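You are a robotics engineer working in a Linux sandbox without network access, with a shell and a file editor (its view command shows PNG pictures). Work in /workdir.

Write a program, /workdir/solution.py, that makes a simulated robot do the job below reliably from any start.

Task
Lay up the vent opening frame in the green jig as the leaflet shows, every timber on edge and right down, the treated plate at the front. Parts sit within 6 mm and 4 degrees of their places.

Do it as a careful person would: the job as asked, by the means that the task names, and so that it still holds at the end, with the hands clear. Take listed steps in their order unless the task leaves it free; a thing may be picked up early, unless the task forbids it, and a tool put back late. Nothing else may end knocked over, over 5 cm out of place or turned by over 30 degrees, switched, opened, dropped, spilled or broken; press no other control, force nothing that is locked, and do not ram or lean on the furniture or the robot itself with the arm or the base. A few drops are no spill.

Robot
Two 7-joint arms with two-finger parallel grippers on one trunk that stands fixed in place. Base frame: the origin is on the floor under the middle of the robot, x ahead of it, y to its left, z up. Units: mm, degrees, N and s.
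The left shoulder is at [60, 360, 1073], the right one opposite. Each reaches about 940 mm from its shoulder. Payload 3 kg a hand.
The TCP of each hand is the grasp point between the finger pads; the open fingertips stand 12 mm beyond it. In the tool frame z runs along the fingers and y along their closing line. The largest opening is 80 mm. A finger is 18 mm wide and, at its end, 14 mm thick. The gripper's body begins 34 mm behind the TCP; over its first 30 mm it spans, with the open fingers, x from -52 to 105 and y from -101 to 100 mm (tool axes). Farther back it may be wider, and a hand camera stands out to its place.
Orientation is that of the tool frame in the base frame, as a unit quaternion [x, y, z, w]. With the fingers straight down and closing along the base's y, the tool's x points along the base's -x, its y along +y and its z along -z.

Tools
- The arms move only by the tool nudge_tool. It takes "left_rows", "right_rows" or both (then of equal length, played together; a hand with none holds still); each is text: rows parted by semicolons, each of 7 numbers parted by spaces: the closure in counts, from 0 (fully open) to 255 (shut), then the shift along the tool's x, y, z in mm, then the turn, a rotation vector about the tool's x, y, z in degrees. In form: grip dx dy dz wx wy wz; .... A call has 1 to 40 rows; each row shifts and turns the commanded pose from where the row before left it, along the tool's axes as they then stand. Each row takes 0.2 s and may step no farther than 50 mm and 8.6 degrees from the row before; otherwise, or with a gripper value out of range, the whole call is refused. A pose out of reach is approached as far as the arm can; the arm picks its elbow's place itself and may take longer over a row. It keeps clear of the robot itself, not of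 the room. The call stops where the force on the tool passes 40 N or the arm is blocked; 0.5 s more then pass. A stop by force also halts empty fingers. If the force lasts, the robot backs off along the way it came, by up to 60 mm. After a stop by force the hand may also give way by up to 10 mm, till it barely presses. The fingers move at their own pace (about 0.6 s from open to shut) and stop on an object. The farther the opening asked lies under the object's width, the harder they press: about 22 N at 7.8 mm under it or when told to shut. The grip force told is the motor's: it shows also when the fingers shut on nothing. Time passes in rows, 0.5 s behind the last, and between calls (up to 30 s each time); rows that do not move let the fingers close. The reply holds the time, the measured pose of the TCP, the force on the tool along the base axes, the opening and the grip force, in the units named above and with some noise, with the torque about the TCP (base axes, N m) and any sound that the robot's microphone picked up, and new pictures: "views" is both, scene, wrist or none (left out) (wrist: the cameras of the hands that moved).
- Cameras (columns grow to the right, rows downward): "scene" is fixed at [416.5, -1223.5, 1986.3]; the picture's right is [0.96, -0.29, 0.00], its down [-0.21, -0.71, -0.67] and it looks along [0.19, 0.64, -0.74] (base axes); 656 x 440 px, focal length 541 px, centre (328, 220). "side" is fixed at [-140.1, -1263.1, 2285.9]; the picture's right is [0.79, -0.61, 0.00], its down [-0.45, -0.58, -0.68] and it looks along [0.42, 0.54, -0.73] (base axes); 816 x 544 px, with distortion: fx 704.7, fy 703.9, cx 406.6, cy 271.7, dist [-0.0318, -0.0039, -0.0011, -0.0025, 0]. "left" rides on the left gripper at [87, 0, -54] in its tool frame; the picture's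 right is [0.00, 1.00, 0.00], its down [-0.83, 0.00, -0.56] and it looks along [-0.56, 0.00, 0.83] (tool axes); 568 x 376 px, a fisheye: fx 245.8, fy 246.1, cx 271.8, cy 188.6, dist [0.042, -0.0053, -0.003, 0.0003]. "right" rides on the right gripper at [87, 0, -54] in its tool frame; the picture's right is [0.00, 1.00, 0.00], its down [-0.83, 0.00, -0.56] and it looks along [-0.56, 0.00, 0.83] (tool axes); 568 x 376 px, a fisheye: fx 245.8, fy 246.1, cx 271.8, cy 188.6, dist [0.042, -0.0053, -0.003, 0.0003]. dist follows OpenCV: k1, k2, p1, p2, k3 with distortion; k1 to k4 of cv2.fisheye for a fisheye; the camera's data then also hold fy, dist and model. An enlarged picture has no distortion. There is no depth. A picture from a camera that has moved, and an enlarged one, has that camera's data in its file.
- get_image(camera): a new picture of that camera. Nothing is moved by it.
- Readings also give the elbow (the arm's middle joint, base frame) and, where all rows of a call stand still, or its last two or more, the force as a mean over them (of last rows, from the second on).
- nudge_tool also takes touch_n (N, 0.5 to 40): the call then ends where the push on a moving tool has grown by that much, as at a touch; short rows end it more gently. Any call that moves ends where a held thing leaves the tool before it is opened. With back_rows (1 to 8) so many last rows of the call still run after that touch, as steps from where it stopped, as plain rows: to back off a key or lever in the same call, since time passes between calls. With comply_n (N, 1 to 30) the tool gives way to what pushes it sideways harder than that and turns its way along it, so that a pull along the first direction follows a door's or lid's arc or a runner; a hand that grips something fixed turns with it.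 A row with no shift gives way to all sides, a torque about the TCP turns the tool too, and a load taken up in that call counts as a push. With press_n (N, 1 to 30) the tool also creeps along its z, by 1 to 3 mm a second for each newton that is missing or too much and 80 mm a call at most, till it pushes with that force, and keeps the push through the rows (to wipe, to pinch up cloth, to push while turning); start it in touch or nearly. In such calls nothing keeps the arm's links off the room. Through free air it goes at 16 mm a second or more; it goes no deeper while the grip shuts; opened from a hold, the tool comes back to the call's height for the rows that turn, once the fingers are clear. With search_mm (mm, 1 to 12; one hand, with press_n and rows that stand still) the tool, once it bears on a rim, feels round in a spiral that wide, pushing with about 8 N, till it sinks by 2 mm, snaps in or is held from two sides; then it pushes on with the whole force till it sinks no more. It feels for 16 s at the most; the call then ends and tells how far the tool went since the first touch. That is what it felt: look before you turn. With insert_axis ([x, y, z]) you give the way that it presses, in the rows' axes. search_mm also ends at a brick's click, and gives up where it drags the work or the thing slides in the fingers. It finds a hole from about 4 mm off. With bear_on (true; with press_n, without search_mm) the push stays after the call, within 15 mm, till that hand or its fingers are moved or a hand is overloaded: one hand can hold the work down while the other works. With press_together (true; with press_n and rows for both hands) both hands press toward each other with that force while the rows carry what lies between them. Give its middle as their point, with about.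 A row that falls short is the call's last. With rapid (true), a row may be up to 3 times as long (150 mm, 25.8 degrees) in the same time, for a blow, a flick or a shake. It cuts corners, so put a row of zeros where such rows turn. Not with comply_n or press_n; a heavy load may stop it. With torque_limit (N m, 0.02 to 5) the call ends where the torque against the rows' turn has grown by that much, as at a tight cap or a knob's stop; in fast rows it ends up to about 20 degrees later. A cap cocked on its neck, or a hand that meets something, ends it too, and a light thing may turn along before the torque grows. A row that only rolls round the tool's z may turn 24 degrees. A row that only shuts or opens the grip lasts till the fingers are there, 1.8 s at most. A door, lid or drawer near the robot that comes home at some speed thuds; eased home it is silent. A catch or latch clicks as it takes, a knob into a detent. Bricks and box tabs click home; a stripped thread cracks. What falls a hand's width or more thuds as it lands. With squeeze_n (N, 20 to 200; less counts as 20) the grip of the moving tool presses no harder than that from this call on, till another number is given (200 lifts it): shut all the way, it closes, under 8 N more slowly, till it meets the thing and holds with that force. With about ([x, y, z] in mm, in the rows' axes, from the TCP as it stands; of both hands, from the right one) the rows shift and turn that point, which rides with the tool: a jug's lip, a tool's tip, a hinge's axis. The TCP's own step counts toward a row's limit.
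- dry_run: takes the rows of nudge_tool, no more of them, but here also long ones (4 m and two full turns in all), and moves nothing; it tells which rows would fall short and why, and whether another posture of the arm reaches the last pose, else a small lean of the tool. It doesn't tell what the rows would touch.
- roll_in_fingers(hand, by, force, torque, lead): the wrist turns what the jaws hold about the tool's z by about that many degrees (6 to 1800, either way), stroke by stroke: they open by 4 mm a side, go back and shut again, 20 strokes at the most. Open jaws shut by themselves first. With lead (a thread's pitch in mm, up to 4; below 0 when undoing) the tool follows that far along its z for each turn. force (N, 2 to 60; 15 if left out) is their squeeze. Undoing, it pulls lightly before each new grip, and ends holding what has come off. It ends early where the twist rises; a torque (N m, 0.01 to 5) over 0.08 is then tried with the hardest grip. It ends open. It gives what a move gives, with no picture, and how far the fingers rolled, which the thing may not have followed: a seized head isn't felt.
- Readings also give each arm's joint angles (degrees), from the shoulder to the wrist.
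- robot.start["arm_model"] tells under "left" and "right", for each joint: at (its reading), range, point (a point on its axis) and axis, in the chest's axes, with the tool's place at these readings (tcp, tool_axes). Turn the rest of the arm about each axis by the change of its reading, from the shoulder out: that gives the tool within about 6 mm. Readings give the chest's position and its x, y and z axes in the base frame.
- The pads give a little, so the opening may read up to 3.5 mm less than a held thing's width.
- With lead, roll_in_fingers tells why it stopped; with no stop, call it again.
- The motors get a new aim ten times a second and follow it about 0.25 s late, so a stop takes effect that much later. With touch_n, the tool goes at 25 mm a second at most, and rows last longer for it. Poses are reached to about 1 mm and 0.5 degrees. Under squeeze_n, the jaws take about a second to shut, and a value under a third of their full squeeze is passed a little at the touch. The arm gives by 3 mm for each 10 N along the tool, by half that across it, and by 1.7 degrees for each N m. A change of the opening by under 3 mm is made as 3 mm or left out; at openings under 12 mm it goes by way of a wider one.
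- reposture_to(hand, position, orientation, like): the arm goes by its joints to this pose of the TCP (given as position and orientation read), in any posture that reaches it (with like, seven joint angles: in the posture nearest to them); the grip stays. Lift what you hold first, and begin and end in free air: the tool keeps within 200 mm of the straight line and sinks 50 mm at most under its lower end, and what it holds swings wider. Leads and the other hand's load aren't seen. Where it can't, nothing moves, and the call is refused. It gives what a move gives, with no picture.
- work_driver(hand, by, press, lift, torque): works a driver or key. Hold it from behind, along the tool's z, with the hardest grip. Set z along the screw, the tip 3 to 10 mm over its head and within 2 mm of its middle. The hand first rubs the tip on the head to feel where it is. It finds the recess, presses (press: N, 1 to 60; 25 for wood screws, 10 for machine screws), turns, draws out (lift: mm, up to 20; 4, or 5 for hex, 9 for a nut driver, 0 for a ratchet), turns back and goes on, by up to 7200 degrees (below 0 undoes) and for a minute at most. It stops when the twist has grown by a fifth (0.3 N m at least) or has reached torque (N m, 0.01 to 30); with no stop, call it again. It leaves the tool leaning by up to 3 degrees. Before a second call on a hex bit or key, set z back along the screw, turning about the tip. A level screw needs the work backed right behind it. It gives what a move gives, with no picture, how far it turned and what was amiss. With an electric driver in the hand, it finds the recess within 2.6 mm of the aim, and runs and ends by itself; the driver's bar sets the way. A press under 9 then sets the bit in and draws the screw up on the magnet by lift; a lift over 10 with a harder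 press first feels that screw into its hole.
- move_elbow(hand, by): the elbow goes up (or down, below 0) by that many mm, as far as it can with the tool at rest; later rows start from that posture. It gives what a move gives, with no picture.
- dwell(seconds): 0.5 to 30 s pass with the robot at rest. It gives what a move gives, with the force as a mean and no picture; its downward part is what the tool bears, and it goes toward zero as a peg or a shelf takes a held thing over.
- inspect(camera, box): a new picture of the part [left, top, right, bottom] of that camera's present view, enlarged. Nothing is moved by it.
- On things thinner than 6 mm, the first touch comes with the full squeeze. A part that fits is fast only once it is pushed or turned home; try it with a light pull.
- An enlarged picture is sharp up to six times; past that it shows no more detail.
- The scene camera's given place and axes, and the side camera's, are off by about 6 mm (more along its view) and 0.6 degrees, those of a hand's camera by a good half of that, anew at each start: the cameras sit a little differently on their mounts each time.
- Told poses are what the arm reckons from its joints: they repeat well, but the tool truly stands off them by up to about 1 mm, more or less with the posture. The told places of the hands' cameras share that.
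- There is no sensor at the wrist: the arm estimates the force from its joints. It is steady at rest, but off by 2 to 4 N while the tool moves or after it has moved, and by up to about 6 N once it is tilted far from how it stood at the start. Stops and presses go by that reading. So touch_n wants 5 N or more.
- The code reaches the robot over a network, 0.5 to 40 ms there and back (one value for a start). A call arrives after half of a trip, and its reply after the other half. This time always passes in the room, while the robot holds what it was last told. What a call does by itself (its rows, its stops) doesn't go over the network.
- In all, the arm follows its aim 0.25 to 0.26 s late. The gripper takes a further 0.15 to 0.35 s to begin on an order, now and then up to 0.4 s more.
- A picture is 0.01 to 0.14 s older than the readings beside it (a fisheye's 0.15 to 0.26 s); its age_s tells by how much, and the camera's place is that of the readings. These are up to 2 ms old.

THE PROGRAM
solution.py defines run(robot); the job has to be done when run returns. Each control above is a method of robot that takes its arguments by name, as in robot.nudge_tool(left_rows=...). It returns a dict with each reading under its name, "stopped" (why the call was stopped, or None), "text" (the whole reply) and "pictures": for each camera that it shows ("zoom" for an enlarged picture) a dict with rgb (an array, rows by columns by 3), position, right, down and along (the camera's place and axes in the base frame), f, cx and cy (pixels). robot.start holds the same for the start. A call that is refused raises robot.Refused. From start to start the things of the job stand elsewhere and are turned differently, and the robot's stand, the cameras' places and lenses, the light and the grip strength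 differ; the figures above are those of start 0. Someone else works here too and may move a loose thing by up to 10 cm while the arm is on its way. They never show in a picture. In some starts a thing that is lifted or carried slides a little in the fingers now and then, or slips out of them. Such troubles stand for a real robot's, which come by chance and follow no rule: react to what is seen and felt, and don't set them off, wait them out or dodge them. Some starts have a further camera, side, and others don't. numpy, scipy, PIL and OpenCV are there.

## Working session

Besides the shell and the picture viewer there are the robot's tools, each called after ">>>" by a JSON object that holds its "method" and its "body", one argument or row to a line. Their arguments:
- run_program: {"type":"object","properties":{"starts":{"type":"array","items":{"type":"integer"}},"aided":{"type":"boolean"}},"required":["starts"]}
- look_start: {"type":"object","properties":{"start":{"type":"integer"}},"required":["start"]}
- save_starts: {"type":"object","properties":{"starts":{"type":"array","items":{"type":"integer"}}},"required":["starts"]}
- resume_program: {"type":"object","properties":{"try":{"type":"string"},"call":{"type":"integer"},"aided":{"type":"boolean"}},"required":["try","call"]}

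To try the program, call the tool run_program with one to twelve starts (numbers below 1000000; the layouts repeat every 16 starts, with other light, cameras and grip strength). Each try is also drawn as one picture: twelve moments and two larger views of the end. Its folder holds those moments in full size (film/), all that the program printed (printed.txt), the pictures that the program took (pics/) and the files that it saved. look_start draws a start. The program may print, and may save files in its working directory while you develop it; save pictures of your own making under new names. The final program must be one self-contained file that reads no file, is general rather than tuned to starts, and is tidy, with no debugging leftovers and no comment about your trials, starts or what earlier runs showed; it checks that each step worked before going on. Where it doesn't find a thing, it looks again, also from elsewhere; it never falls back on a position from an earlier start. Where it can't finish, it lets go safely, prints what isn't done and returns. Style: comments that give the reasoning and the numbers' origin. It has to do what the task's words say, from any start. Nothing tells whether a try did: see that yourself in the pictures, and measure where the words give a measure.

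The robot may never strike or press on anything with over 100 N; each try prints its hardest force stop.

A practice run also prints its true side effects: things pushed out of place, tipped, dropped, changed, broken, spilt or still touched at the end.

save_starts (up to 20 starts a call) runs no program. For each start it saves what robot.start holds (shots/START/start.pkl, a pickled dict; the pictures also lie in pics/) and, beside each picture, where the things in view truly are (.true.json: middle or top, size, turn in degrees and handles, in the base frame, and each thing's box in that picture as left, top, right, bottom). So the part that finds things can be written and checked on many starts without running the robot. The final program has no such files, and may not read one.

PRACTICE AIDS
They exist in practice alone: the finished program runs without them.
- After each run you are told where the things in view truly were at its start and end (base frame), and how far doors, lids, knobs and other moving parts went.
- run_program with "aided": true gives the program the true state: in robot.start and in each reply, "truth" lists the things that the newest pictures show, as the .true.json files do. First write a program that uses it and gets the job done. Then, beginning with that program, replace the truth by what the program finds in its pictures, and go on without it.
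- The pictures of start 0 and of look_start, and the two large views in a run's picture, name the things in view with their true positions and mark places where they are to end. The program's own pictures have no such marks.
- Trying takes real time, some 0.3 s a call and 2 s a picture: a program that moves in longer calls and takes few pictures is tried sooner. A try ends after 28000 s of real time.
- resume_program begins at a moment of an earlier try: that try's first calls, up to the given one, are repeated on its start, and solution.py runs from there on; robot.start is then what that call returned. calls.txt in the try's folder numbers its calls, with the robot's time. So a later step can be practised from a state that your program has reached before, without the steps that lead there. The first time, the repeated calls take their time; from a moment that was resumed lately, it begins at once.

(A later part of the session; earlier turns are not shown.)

```bash
cd /workdir; python - <<'E'
import cv2,glob,numpy as np
a=cv2.imread('runs/060_start434/film.png'); b=cv2.imread('runs/060_start427/film.png')
cv2.imwrite('pics/b.png',np.vstack([a[600:],b[600:]]))
E
sed -n 100,330p src/f_plan.py
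```

```text
    That is its top edge, but a cripple fits the jaws however it lies.
    """
    axis = abs(timber.pose.R[2]).argmax() if timber.kind == "cripple" else 2
    axes = np.roll(np.eye(3), axis - 2, 0) @ turn(X, 180 * (timber.pose.R[2, axis] < 0))
    return Pose(R=axes), abs(axes.T) @ timber.half


def lift(timber):
    """The room that it takes to lift the timber."""
    return [timber.shifted(height * Z) for height in (12, 40, 80)]


def grasps(arm, timber, solids, leans=LEANS):
    """The grasps by which the arm can lift the timber, cheapest first.

    A deep grip from straight above the middle is best. Leaning the hand and gripping off the
    middle gain reach.
    """
    face, half = face_up(timber)
    up = (timber.pose @ face).R[:, 2]
    if up[2] < 0.55 or gaps(lift(timber), solids).min() < -4:
        return []
    found = []
    for across in np.flatnonzero(half[:2] < 38):
        width, length = 2 * half[across], 2 * half[1 - across]
        # The pads hold about 0.12 N m against swinging.
        offsets = [u for u in (0, -10, 10, -20, 20, -28, 28)
                   if abs(u) * LENGTH[timber.kind] * WEIGHT < 90 and abs(u) < length / 2 - 12]
        options = []
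        for spin, lean, depth, offset in itertools.product((0, 180), leans, DEPTHS, offsets):
            tool = (face @ Pose(R=turn(Z, 90 * (1 - across) + spin))
                    @ Pose((offset, 0, half[2] - depth), DOWN @ turn(Y, lean)))
            pose = timber.pose @ tool
            if pose.R[2, 2] < -0.6 and arm.reaches(pose) and arm.reaches(pose.shifted(70 * Z)):
                cost = 0.4 * abs(lean) + 18 - depth + 4 * max(12 - depth, 0) + 0.6 * abs(offset)
                options.append((cost + 0.1 * (width - THICK), tool, pose, pose.shifted(35 * up)))
        for play in (14, 9, 6):
            if not options:
                break
            opening = min(width + play, 80)
            costs, tools, poses, before = zip(*options)
            room = np.minimum(hand_room(poses, opening, solids), hand_room(before, opening, solids))
            # The fingers' backs may ease a neighbour aside by a little, but their tips must fit.
            free = (room > (0.5, 0.5, -3, -3, 3, 3, 3, 3, 3)).all(1)
            free &= hand_room(poses, opening, [timber])[:, 4:].min(1) > 3
            found += [Grasp(costs[i] + 0.5 * (14 - play) + 3 * max(4 - room[i, 2:4].min(), 0),
                            tools[i], opening) for i in np.flatnonzero(free)]
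            options = list(itertools.compress(options, ~free))
    return sorted(found, key=lambda grasp: grasp.cost)


def release_height(tool, solids, opening):
    """How far above this pose the hand must stay, as its fingers don't fit between timbers."""
    free = hand_room([tool.shifted(h * Z) for h in range(45)], opening, solids).min(1) > 2
    return free.argmax() if free.any() else np.inf


def effort(arm, timber, grasp, goal):
    """The cost of a grasp, and of carrying and turning the timber with it."""
    first, last = (arm.twist((pose @ grasp.tool).R) for pose in (timber.pose, goal))
    return (grasp.cost + 0.1 * abs(first - last) + 0.02 * abs(first)
            + 0.1 * np.linalg.norm(goal.p - timber.pose.p)
            + 0.03 * np.linalg.norm(goal.p - arm.shoulder))


def into_slot(arm, timber, options, slot, solids):
    """The plans that take the timber straight to the slot, if that is free.

    Where a neighbour leaves no room for a finger, the timber is stood a finger's width short
    of its place, to be pushed home. Where there is no room for that either, its neighbours
    guide it down the last bit.
    """
    if gaps([slot.shaft], solids).min() < -4:
        return
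    slides = gaps([slot.shaft.shifted(-SHORT * slot.home)], solids).min() > -4
    for grasp, flip in itertools.product(options, (0, 180)):
        opening = min(round(timber.at(Pose()).extent(grasp.tool.R[:, 1])) + 10, 80)
        for short, roll in itertools.product((0, SHORT)[:1 + slides],
                                             (0, 3, 6, 9, 12) if slot.toward[1] else (0,)):
            above, rest = (slot.posed(flip, roll, *place).shifted(-short * slot.home) for place in
                           ((slot.entry + HEADROOM + 5, -4, -slot.aside, slot.tilt), (0,)))
            if arm.reaches(above @ grasp.tool) and arm.reaches(rest @ grasp.tool):
                drop = release_height(rest @ grasp.tool, solids, opening)
                if drop < (1 if slides else 30):
                    cost = effort(arm, timber, grasp, above) + 1.5 * roll + 0.5 * drop + 0.7 * short
                    yield Carry(cost, arm, timber, grasp, above, slot, flip, roll, short)
                    break


def free_spots(timber, solids, area, helper):
    """Where the timber could be put down, each with a price; the nearer the helper arm the less.

    They lie on the bench beside the jig. If that is full, the vent block serves as a shelf.
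    """
    face, half = face_up(timber)
    (x0, y0), (x1, y1) = area
    headings = (0, -15, 15, -30, 30, 90)
    places = [((x, y, BENCH), heading) for x in np.arange(x0, x1, 20) for y in np.arange(y0, y1, 15)
              for heading in headings if abs(y) > BOARD[1] + 30] + [((16, 0, RIM), 90)]
    spots = [timber.at(Pose(foot + half[2] * Z, turn(Z, heading)) @ face.inv())
             for foot, heading in places]
    things = [solid for solid in solids if solid is not TABLE]
    room = np.concatenate([gaps(spots[i:i + 500], things).min(1)
                           for i in range(0, len(spots), 500)])
    room[-1] = gaps(spots[-1:], [solid for solid in solids if solid not in FIXED]).min()
    # Within 740 mm of its shoulder, an arm takes a timber from straight above.
    middles = np.array([spot.pose.p for spot in spots])
    prices = 2 * np.maximum(np.linalg.norm((middles - helper.shoulder)[:, :2], axis=1) - 740, 0)
    # A fallen cripple is to be taken up by a hand that leans low, and is 220 mm wide.
    prices += 2 * np.maximum((35 if timber.tilt() < 55 else 110) - room, 0)
    prices += 1.5 * np.maximum(x0 + 100 - middles[:, 0], 0)     # a fall there may end on the floor
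    prices[-1] += 150
    order = np.argsort(prices + 0.1 * np.linalg.norm(middles - timber.pose.p, axis=1))
    return [(prices[i], spots[i]) for i in order if room[i] > 14]


def onto_spots(arm, timber, options, spots, solids):
    """The best few plans that put the timber down, for each of up to 20 well separated spots."""
    def plans(price, spot):
        for grasp, flip in itertools.product(options[:12], (0, 180)):
            over = 180 * ((spot.pose @ grasp.tool).R[2, 2] > 0)     # the held end goes on top
            goal = spot.pose.turned(Z, flip, spot.pose.p) @ Pose(R=turn(X, over))
            down = goal @ grasp.tool
            if (down.R[2, 2] < -0.55 and arm.reaches(down) and arm.reaches(down.shifted(130 * Z))
                    and hand_room([down], grasp.opening, solids).min() > 4):
                yield Carry(price + effort(arm, timber, grasp, goal), arm, timber, grasp, goal)

    found = {}
    for price, spot in spots:
        cell = (*np.rint(spot.pose.p / 50), *np.rint(1.5 * spot.pose.R[0]))
        if len(found) < 20 and cell not in found and (some := list(plans(price, spot))):
            found[cell] = sorted(some, key=lambda plan: plan.cost)[:3]
    return sum(found.values(), [])


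def route(arm, timber, tool, goal, solids):
    """The timber's poses from where it is to above the goal, as low as is safe.

    It turns before it travels if it can: across the rows it has the most to rest on. To
    swing clear of the leaflet it may first have to be drawn toward the robot. One from the
    front goes inward first, so that it wouldn't fall off the bench.
    """
    def raised(pose, level):
        return pose.shifted(Z * max(level - timber.at(pose).heights()[0], 0))

    def clear(one, other):
        tools = [arm.between(one @ tool, other @ tool, part) for part in np.linspace(0, 1, 25)]
        sagging = [timber.at((t @ tool.inv()).shifted((9 - HEADROOM) * Z)) for t in tools]
        return (all(map(arm.reaches, tools)) and gaps(sagging, solids).min() > 8
                and hand_room(tools, width, solids).min() > 8)

    width = round(timber.at(Pose()).extent(tool.R[:, 1]))
    lowest = max(timber.heights()[0] + HEADROOM, BENCH + 2 * HEADROOM)
    levels = {round(max(solid.heights()[1] + HEADROOM, lowest)) for solid in solids}
    pulls = {min(timber.pose.p[0] + 90, 0), 0, 70, 140}
    ways = [(level + max(0.8 * pull, 0.1 * pull) + part, level, pull, part)
            for level, pull, part in itertools.product(levels, pulls, (0, 0.5, 1))]
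    for _, level, pull, part in sorted(ways):
        start, end = raised(timber.pose, level), raised(goal, level)
        back = start.shifted(-pull * X)
        middle = raised(Pose([*(back.p + part * (end.p - back.p))[:2], 0], end.R), level)
        if clear(back, middle) and clear(middle, end) and (not pull or clear(start, back)):
            return start, back, middle, end
    return None
```

View /workdir/pics/b.png

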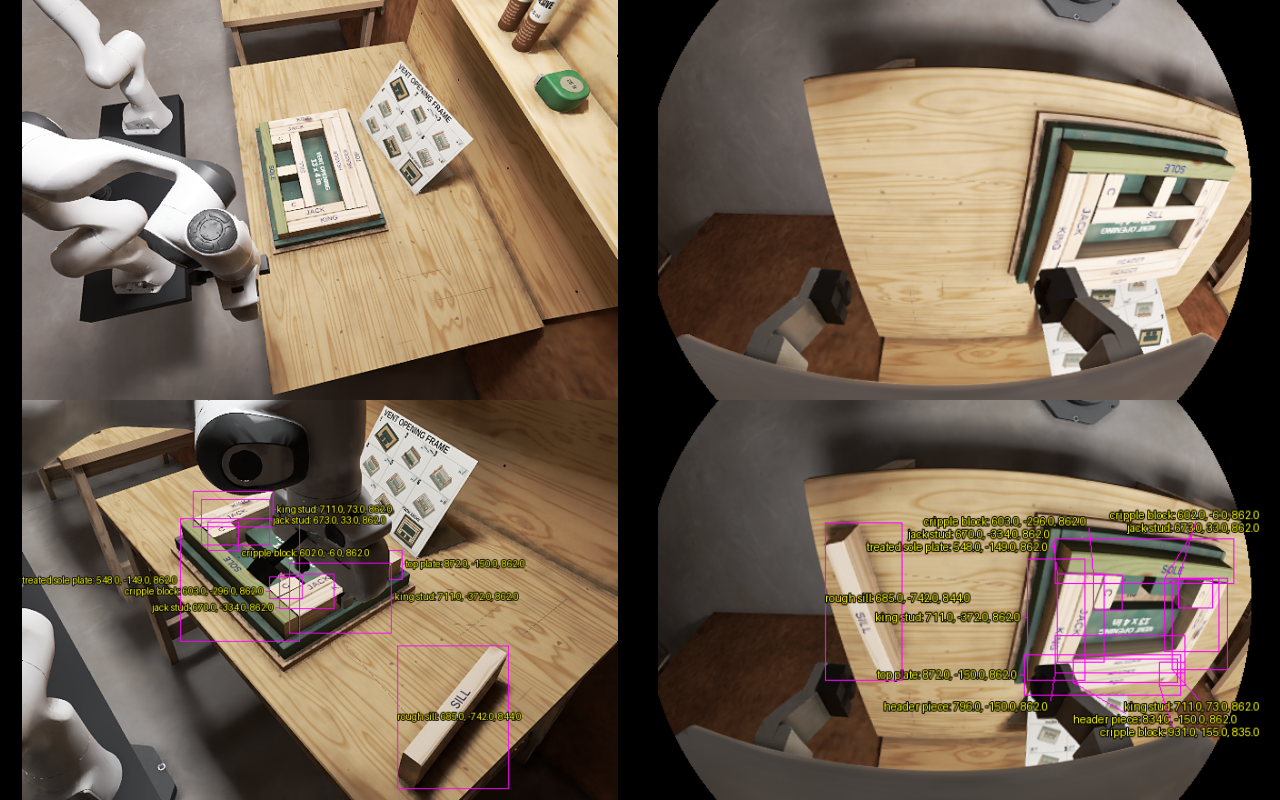

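```bash
cd /workdir; cat src/f_strokes.py; cat tmp/kin.py; cat tmp/kin.sh
```

```text
# ---------------------------------------------------------------- strokes of the shut fingers

# One fingertip holds on wood with a friction of 1.0, but two side by side jostle and slip.
# So the hand always slants a little toward one of them.
SLANTS = (-8, 8, -16, 16, -24, 24)


class Stroke(collections.namedtuple("Stroke", "cost arm timber path sweep press later",
                                    defaults=(None, ()))):
    """The fingers go down to the path's first pose, feel for the timber at its second, and go on.

    The sweep shows the timber on its way. With press, they keep pushing down with so many N.
    Later is the room for the move that this one prepares.
    """

    def contact(self):
        return self.path[1]

    def end(self):
        return self.sweep[-1].pose.p

    def room(self):
        hand = [box for pose in self.path for box in hand_boxes(pose, 0)]
        return [*self.sweep, *self.later, *hand]


@functools.lru_cache(None)
def fingertip(lean, slant, spin, edge):
    """The tool's pose with the front (edge 1) or back (-1) of its shut tips at the origin.

    The hand leans toward x by lean, and toward y by slant.
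    """
    R = turn(Y, lean) @ turn(X, -slant) @ DOWN
    return Pose(-R @ (-9 * edge, -14 * np.sign(-slant), TIP), R @ turn(Z, spin))


def first_free(arm, timber, options, solids):
    """Of (cost, frame, points, tip), the paths with reach and room enough, cheapest first."""
    for cost, frame, points, tip in sorted(options, key=lambda option: option[0]):
        places, R = frame.apply(points + tip.p), frame.R @ tip.R
        places = np.vstack([places, places[[0, -1]] + 30 * Z, places[[0, -1]] + 70 * Z])
        if arm.reaches(Pose(places, R)):
            path = [Pose(place, R) for place in places]
            if hand_room(path[:1], 0, [timber]).min() > 2 and hand_room(path, 0, solids).min() > 2:
                yield cost, path[:-4]


class Section:
    """A fallen timber, seen along the edge over which it is to be tipped up.

    In the frame of that edge, x points outward, away from the timber, and z up. The timber
    has a roll of 0 when it lies flat, and of 90 when it stands.
    """

    def __init__(self, timber, side):
        R = timber.pose.R
        along, through, inward = R[:, 0], R[:, 1] * np.sign(R[2, 1]), side * R[:, 2]
        self.timber, self.reach = timber, timber.half[0]
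        out, up = unit(np.cross(along, Z)), unit(Z - along * along[2])
        out *= -np.sign(out @ inward)
        self.frame = Pose(timber.pose.p - (HIGH * inward + THICK * through) / 2,
                          axes_from(out, np.cross(up, out)))
        self.roll = np.degrees(np.arcsin(inward @ up))

    def rolled(self, roll, wall=np.inf):
        """The flat timber's frame at this roll. Against a wall, its edge slides inward."""
        return Pose(X * min(wall - THICK * np.sin(np.radians(roll)), 0), turn(Y, roll))

    def sweep(self, wall=np.inf):
        flat = (self.frame @ self.rolled(self.roll)).inv() @ self.timber.pose
        return [self.timber.at((self.frame @ self.rolled(roll, wall) @ flat).shifted(3 * Z))
                for roll in np.linspace(self.roll, 90, 5)[1:]]

    def leeway(self, x, z, way, solids):
        """How far this line along the timber can go, till both its halves are borne."""
        ys, steps = np.linspace(-1, 1, 41) * (self.reach - 3), np.arange(-4, 45, 2)
        points = lattice([x], ys, [z])[:, None] + steps[:, None] * way
        met = (distances(self.frame.apply(points.reshape(-1, 3)), solids) < 0).reshape(len(ys), -1)
        free = np.where(met.any(1), steps[met.argmax(1)] - 1, 200)
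        # It comes to rest on the pair of points that leaves its middle the least way.
        (one, other), (first, second) = (np.meshgrid(a[:18], a[-18:]) for a in (ys, free))
        return max(((first * other - second * one) / (other - one)).min(), 0)

    def places(self, most):
        """Where along the timber the fingers may work, and how they may slant, with the cost."""
        return [(0.12 * abs(y) + 0.6 * abs(slant) - 5, y * Y, slant)
                for y in np.linspace(-most, most, 9) * (self.reach - 20) for slant in SLANTS]

    def rakes(self, sink):
        """The tips press on the upper face by its outer edge, and draw that down and outward.

        They follow the edge's arc, inside it so as to bear on it, till the timber falls onto
        its edge at a roll of 70 degrees; it comes up between the gripper's body and the camera.
        The path comes from a model of the section, with an arm that gives 0.5 mm a newton.
        An edge that doesn't rest on anything first sinks by so much.
        """
        press = 3 + 1.2 * WEIGHT * LENGTH[self.timber.kind]
        touch = self.rolled(self.roll + 0.8 * sink).apply((-8, 0, THICK))
        arc = [(x, 0, z - part * press)
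               for x, z, part in ((5, 38, 1), (15, 31, 0.7), (18, 22, 0.3), (16, 12, 0))]
        points = np.array([touch + (14 + sink) * Z, touch, touch - press * Z,
                           *(point for point in arc if point[0] > touch[0] + 2),
                           (THICK + 5, 0, 15)]) - sink * Z
        return [(cost, self.frame, points + aside, fingertip(8, slant, 0, -1))
                for cost, aside, slant in self.places(0.6)]

    def levers(self, wall):
        """The tips take the inner side up along its arc.

        They get under its corner if that is high enough. Otherwise they lift it by friction,
        bearing on the side by 3 mm, or by 5 where it lies flat.
        """
        steps = [(part, self.rolled(self.roll + part * (85 - self.roll), wall))
                 for part in np.linspace(0, 1, 8)]
        bear = 3 if self.roll > 20 else 5
        side = [pose.apply((bear * (1 - 0.4 * part) - HIGH, 0, THICK - 14 + min(12 * part, 4)))
                for part, pose in steps]
        under = [pose.apply((1 - HIGH, 0, 1)) + (3.5, 0, 3 * part - 10) for part, pose in steps]
        options = []
        for extra, arc, lead in ((12, side, bear), (0, under, 1.5))[:1 + (self.roll > 25)]:
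            touch = arc[0] - lead * X
            points = np.array([touch - 5 * X, touch, *arc, arc[-1] + (-3, 0, 15)])
            options += [(extra + cost + 0.4 * abs(lean - 10), self.frame, points + aside,
                         fingertip(-lean, slant, spin, 1))
                        for cost, aside, slant in self.places(0.95)
                        for lean in (4, 10, 20, 30) for spin in (0, 180)]
        return options


def tippings(arm, timber, solids):
    """The strokes that stand a fallen timber up; the less sure, the more they cost.

    A rake wants free room on the outer side, and something there to land on. A lever wants a
    wall on that side, unless the timber is already a third of the way up.
    """
    for section in (Section(timber, side) for side in (-1, 1)):
        if not -10 < section.roll < 84:
            continue
        x, _, z = section.rolled(section.roll).apply((0, 0, THICK - CHAMFER))
        gap = section.leeway(x, max(z - 5, 12), X, solids)
        ways = []
        if section.roll < 50:
            sink, land = (section.leeway(x, 0, -Z, solids) for x in (-2, THICK - 8))
            squeeze = max(-gaps(section.sweep(), solids).min() - 3, 0)
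            doubt = min(2 * sink, 60) + min(1.5 * abs(land - sink), 50)
            doubt += 3 * squeeze + 20 * (squeeze > 0)
            ways.append((doubt, section.rakes(min(sink, 16)), section.sweep()))
        if gap < 5 or section.roll > 22:
            squeeze = max(-gaps(section.sweep(x + gap), solids).min() - 4, 0)
            doubt = 10 * (section.roll < 20) + (gap >= 5) * max(70 - 1.5 * section.roll, 0)
            doubt += 4 * squeeze
            ways.append((doubt, section.levers(x + gap), section.sweep(x + gap)))
        for doubt, options, sweep in ways:
            # It should come to stand well within the 800 mm that a hand pointing down reaches.
            doubt += 50 * (np.linalg.norm((sweep[-1].pose.p - arm.shoulder)[:2]) > 785)
            for cost, path in itertools.islice(first_free(arm, timber, options, solids), 4):
                yield Stroke(doubt + cost, arm, timber, path, sweep)


def pushes(arm, timber, way, travel, solids):
    """The strokes that push a standing timber so far from behind, as low as the hand can."""
    face = timber.half[abs(way @ timber.pose.R).argmax()]
    frame = Pose(np.append(timber.pose.p[:2], timber.heights()[0]) - way * face,
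                 axes_from(way, np.cross(Z, way)))
    options = [(height + 3 * lean + abs(aside), frame, lattice((-7, 0, travel), [aside], [height]),
                fingertip(-lean, 0, spin, 1))
               for height in range(20, 70, 4) for lean in (0, 8, 16)
               for aside in (0, 6, -6) for spin in (0, 180)]
    for cost, path in itertools.islice(first_free(arm, timber, options, solids), 1):
        yield Stroke(cost / 4, arm, timber, path, [timber.shifted(travel * way)])


def drags(arm, timber, way, travel, solids):
    """The strokes that drag a timber so far by pressing on its upper face.

    The tips hold on wood with a friction of 1.0, and wood on the bench with 0.43.
    """
    axis = abs(timber.pose.R[2]).argmax()
    up = timber.pose.R[:, axis] * np.sign(timber.pose.R[2, axis])
    parts = (0, -0.5, 0.5, -0.85, 0.85) if abs(way @ timber.pose.R[:, 0]) > 0.7 else (0,)
    options = []
    for part, heading, lean, slant in itertools.product(
            parts, range(0, 360, 30), (0, -15, 15, -30, 30), SLANTS[:2]):
        top = timber.pose.apply(X * part * (timber.half[0] - 20)) + up * timber.half[axis]
        frame = Pose(top, turn(Z, timber.pose.heading() + heading))
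        points = np.array([14 * Z, 0 * Z, travel * way]) @ frame.R
        tip = fingertip(lean, slant, 0, np.sign(lean))
        options.append((20 * abs(part) + 0.5 * abs(lean) + (heading % 90 > 0), frame, points, tip))
    for cost, path in itertools.islice(first_free(arm, timber, options, solids), 1):
        yield Stroke(cost, arm, timber, path, [timber.shifted(travel * way)],
                     4 + 1.5 * WEIGHT * LENGTH[timber.kind])


def shifts(timber, solids):
    """The ways, along and across the timber, and the distances by which it is free to slide."""
    lying = timber.pose @ face_up(timber)[0]
    for heading in (0, 90, 180, 270):
        way = turn(Z, lying.heading() + heading) @ X
        if heading % 180 == 0:      # with one end propped up, it slides up over its prop
            along = lying.R[:, 0] * np.sign(way @ lying.R[:, 0])
            way = along if along[2] > 0 else way
        travels = np.arange(4, 170, 4)
        slid = [timber.shifted(travel * way + 4 * Z) for travel in travels]
        blocked = gaps(slid, solids).min(1) < -1
        most = travels[blocked.argmax()] - 2 if blocked.any() else 160
        for travel in {min(travel, most) for travel in (20, 45, 80, 160)}:
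            if travel > 4:
                yield way, travel
# planner only: a fallen timber late in the job.  kin.py KIND from to
import sys; A=sys.argv[1:]; sys.argv=sys.argv[:1]
from t1 import *
base=raw_state('055_start310',9999)
def case(kind,k):
    rng=np.random.default_rng(k); job=base; job.made=[]
    n={'cripple':rng.integers(8,11),'jack stud':rng.integers(6,8),'sill':11,'header':rng.integers(4,6)}[kind]
    T=[s.box.at(s.box.pose) for s in SLOTS[:n]]
    homes={'sill':[(-20,-590)],'cripple':[(-95,-325),(-215,-335),(140,335)],'jack stud':[(-120,600),(140,590)],'header':[(0,490),(30,-490)]}
    rest=[s.kind for s in SLOTS[n+1:]]
    for kd in rest:
        x,y=homes[kd].pop(rng.integers(len(homes[kd]))); T.append(Box.timber(kd,Pose((x+rng.uniform(-20,20),y+rng.uniform(-10,10),26.5),turn(Z,rng.uniform(-10,10)))))
    while True:
        side=rng.choice([-1,1]); how=rng.choice(['flat','end'],p=[0.8,0.2]) if kind=='cripple' else 'flat'
        R=turn(Z,rng.uniform(0,360))@(turn(X,90) if how=='flat' else turn(Y,90))
        t=Box.timber(kind,Pose((rng.uniform(-200,220),side*rng.uniform(300,480 if kind=='cripple' else 620),0),R)); t.pose=t.pose.shifted(Z*(BENCH-t.heights()[0]))
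        if gaps([t],T+JIG+[BASE,job.leaflet]).min()>1: break
    job.timbers=T+[t]; log=[f'{k} n{n} {how} {t.pose.p[:2].round()} h{(t.pose@face_up(t)[0]).heading()%180:.0f}']; t0=time.time()
    for i in range(22):
        if any(s.holds(t) for s in SLOTS): return 'OK ',log,time.time()-t0
        for x in job.timbers: x.pose=upright(x)
        for job.patience in (50,95,200):
            mv,slot=job.next_move()
            if mv: break
        else: return 'BAD',log,time.time()-t0
        job.made.append((mv.timber.at(mv.timber.pose),mv.contact(),mv.end()))
        if mv.timber is t or not(slot or getattr(mv,'slot',None)): log.append(describe(mv,slot)+('!' if job.patience>50 else ''))
        if slot: mv.timber.pose=slot.box.pose
        elif isinstance(mv,Stroke):
            e=mv.sweep[-1]; mv.timber.pose=e.pose.shifted(Z*(BENCH-e.heights()[0]))
        else: mv.timber.pose=mv.slot.box.pose.shifted(-mv.short*mv.slot.home) if mv.slot else mv.goal
    return 'BAD',log,time.time()-t0
if __name__=='__main__':
    for k in range(int(A[1]),int(A[2]),int(A[3]) if len(A)>3 else 1):
        r,log,t=case(A[0],k); print(r,f'{t:.0f}s',' | '.join(log),flush=True)
# kin.sh name KIND n
export OMP_NUM_THREADS=1
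python kin.py "$2" 0 $3 2 > k_$1.0 2>&1 & python kin.py "$2" 1 $3 2 > k_$1.1 2>&1; wait
cat k_$1.0 k_$1.1 | sort -k3 -n > k_$1.txt; rm k_$1.0 k_$1.1
awk '{n[$1]++; t+=$2} END{print "ok",n["OK"],"bad",n["BAD"],"time",t}' k_$1.txt
```

```bash
cd /workdir; ls; wc -l src/*.py; cmp solution.py tmp/solution_059.py && echo same
```

```text
ba.py
ba2.py
build.sh
data.py
lib.py
lib0.py
lib1.py
pics
runs
rv.py
shots
show.py
solution.py
src
start0
t_cal.py
t_hand.py
t_leaf.py
t_mess.py
t_plan.py
t_sur.py
tmp
tp.sh
vis0.py
   106 src/a_base.py
    99 src/b_boxes.py
   269 src/c_view.py
   387 src/d_timbers.py
   263 src/e_arm.py
   264 src/f_plan.py
   210 src/f_strokes.py
   602 src/g_job.py
  2200 total
same
```

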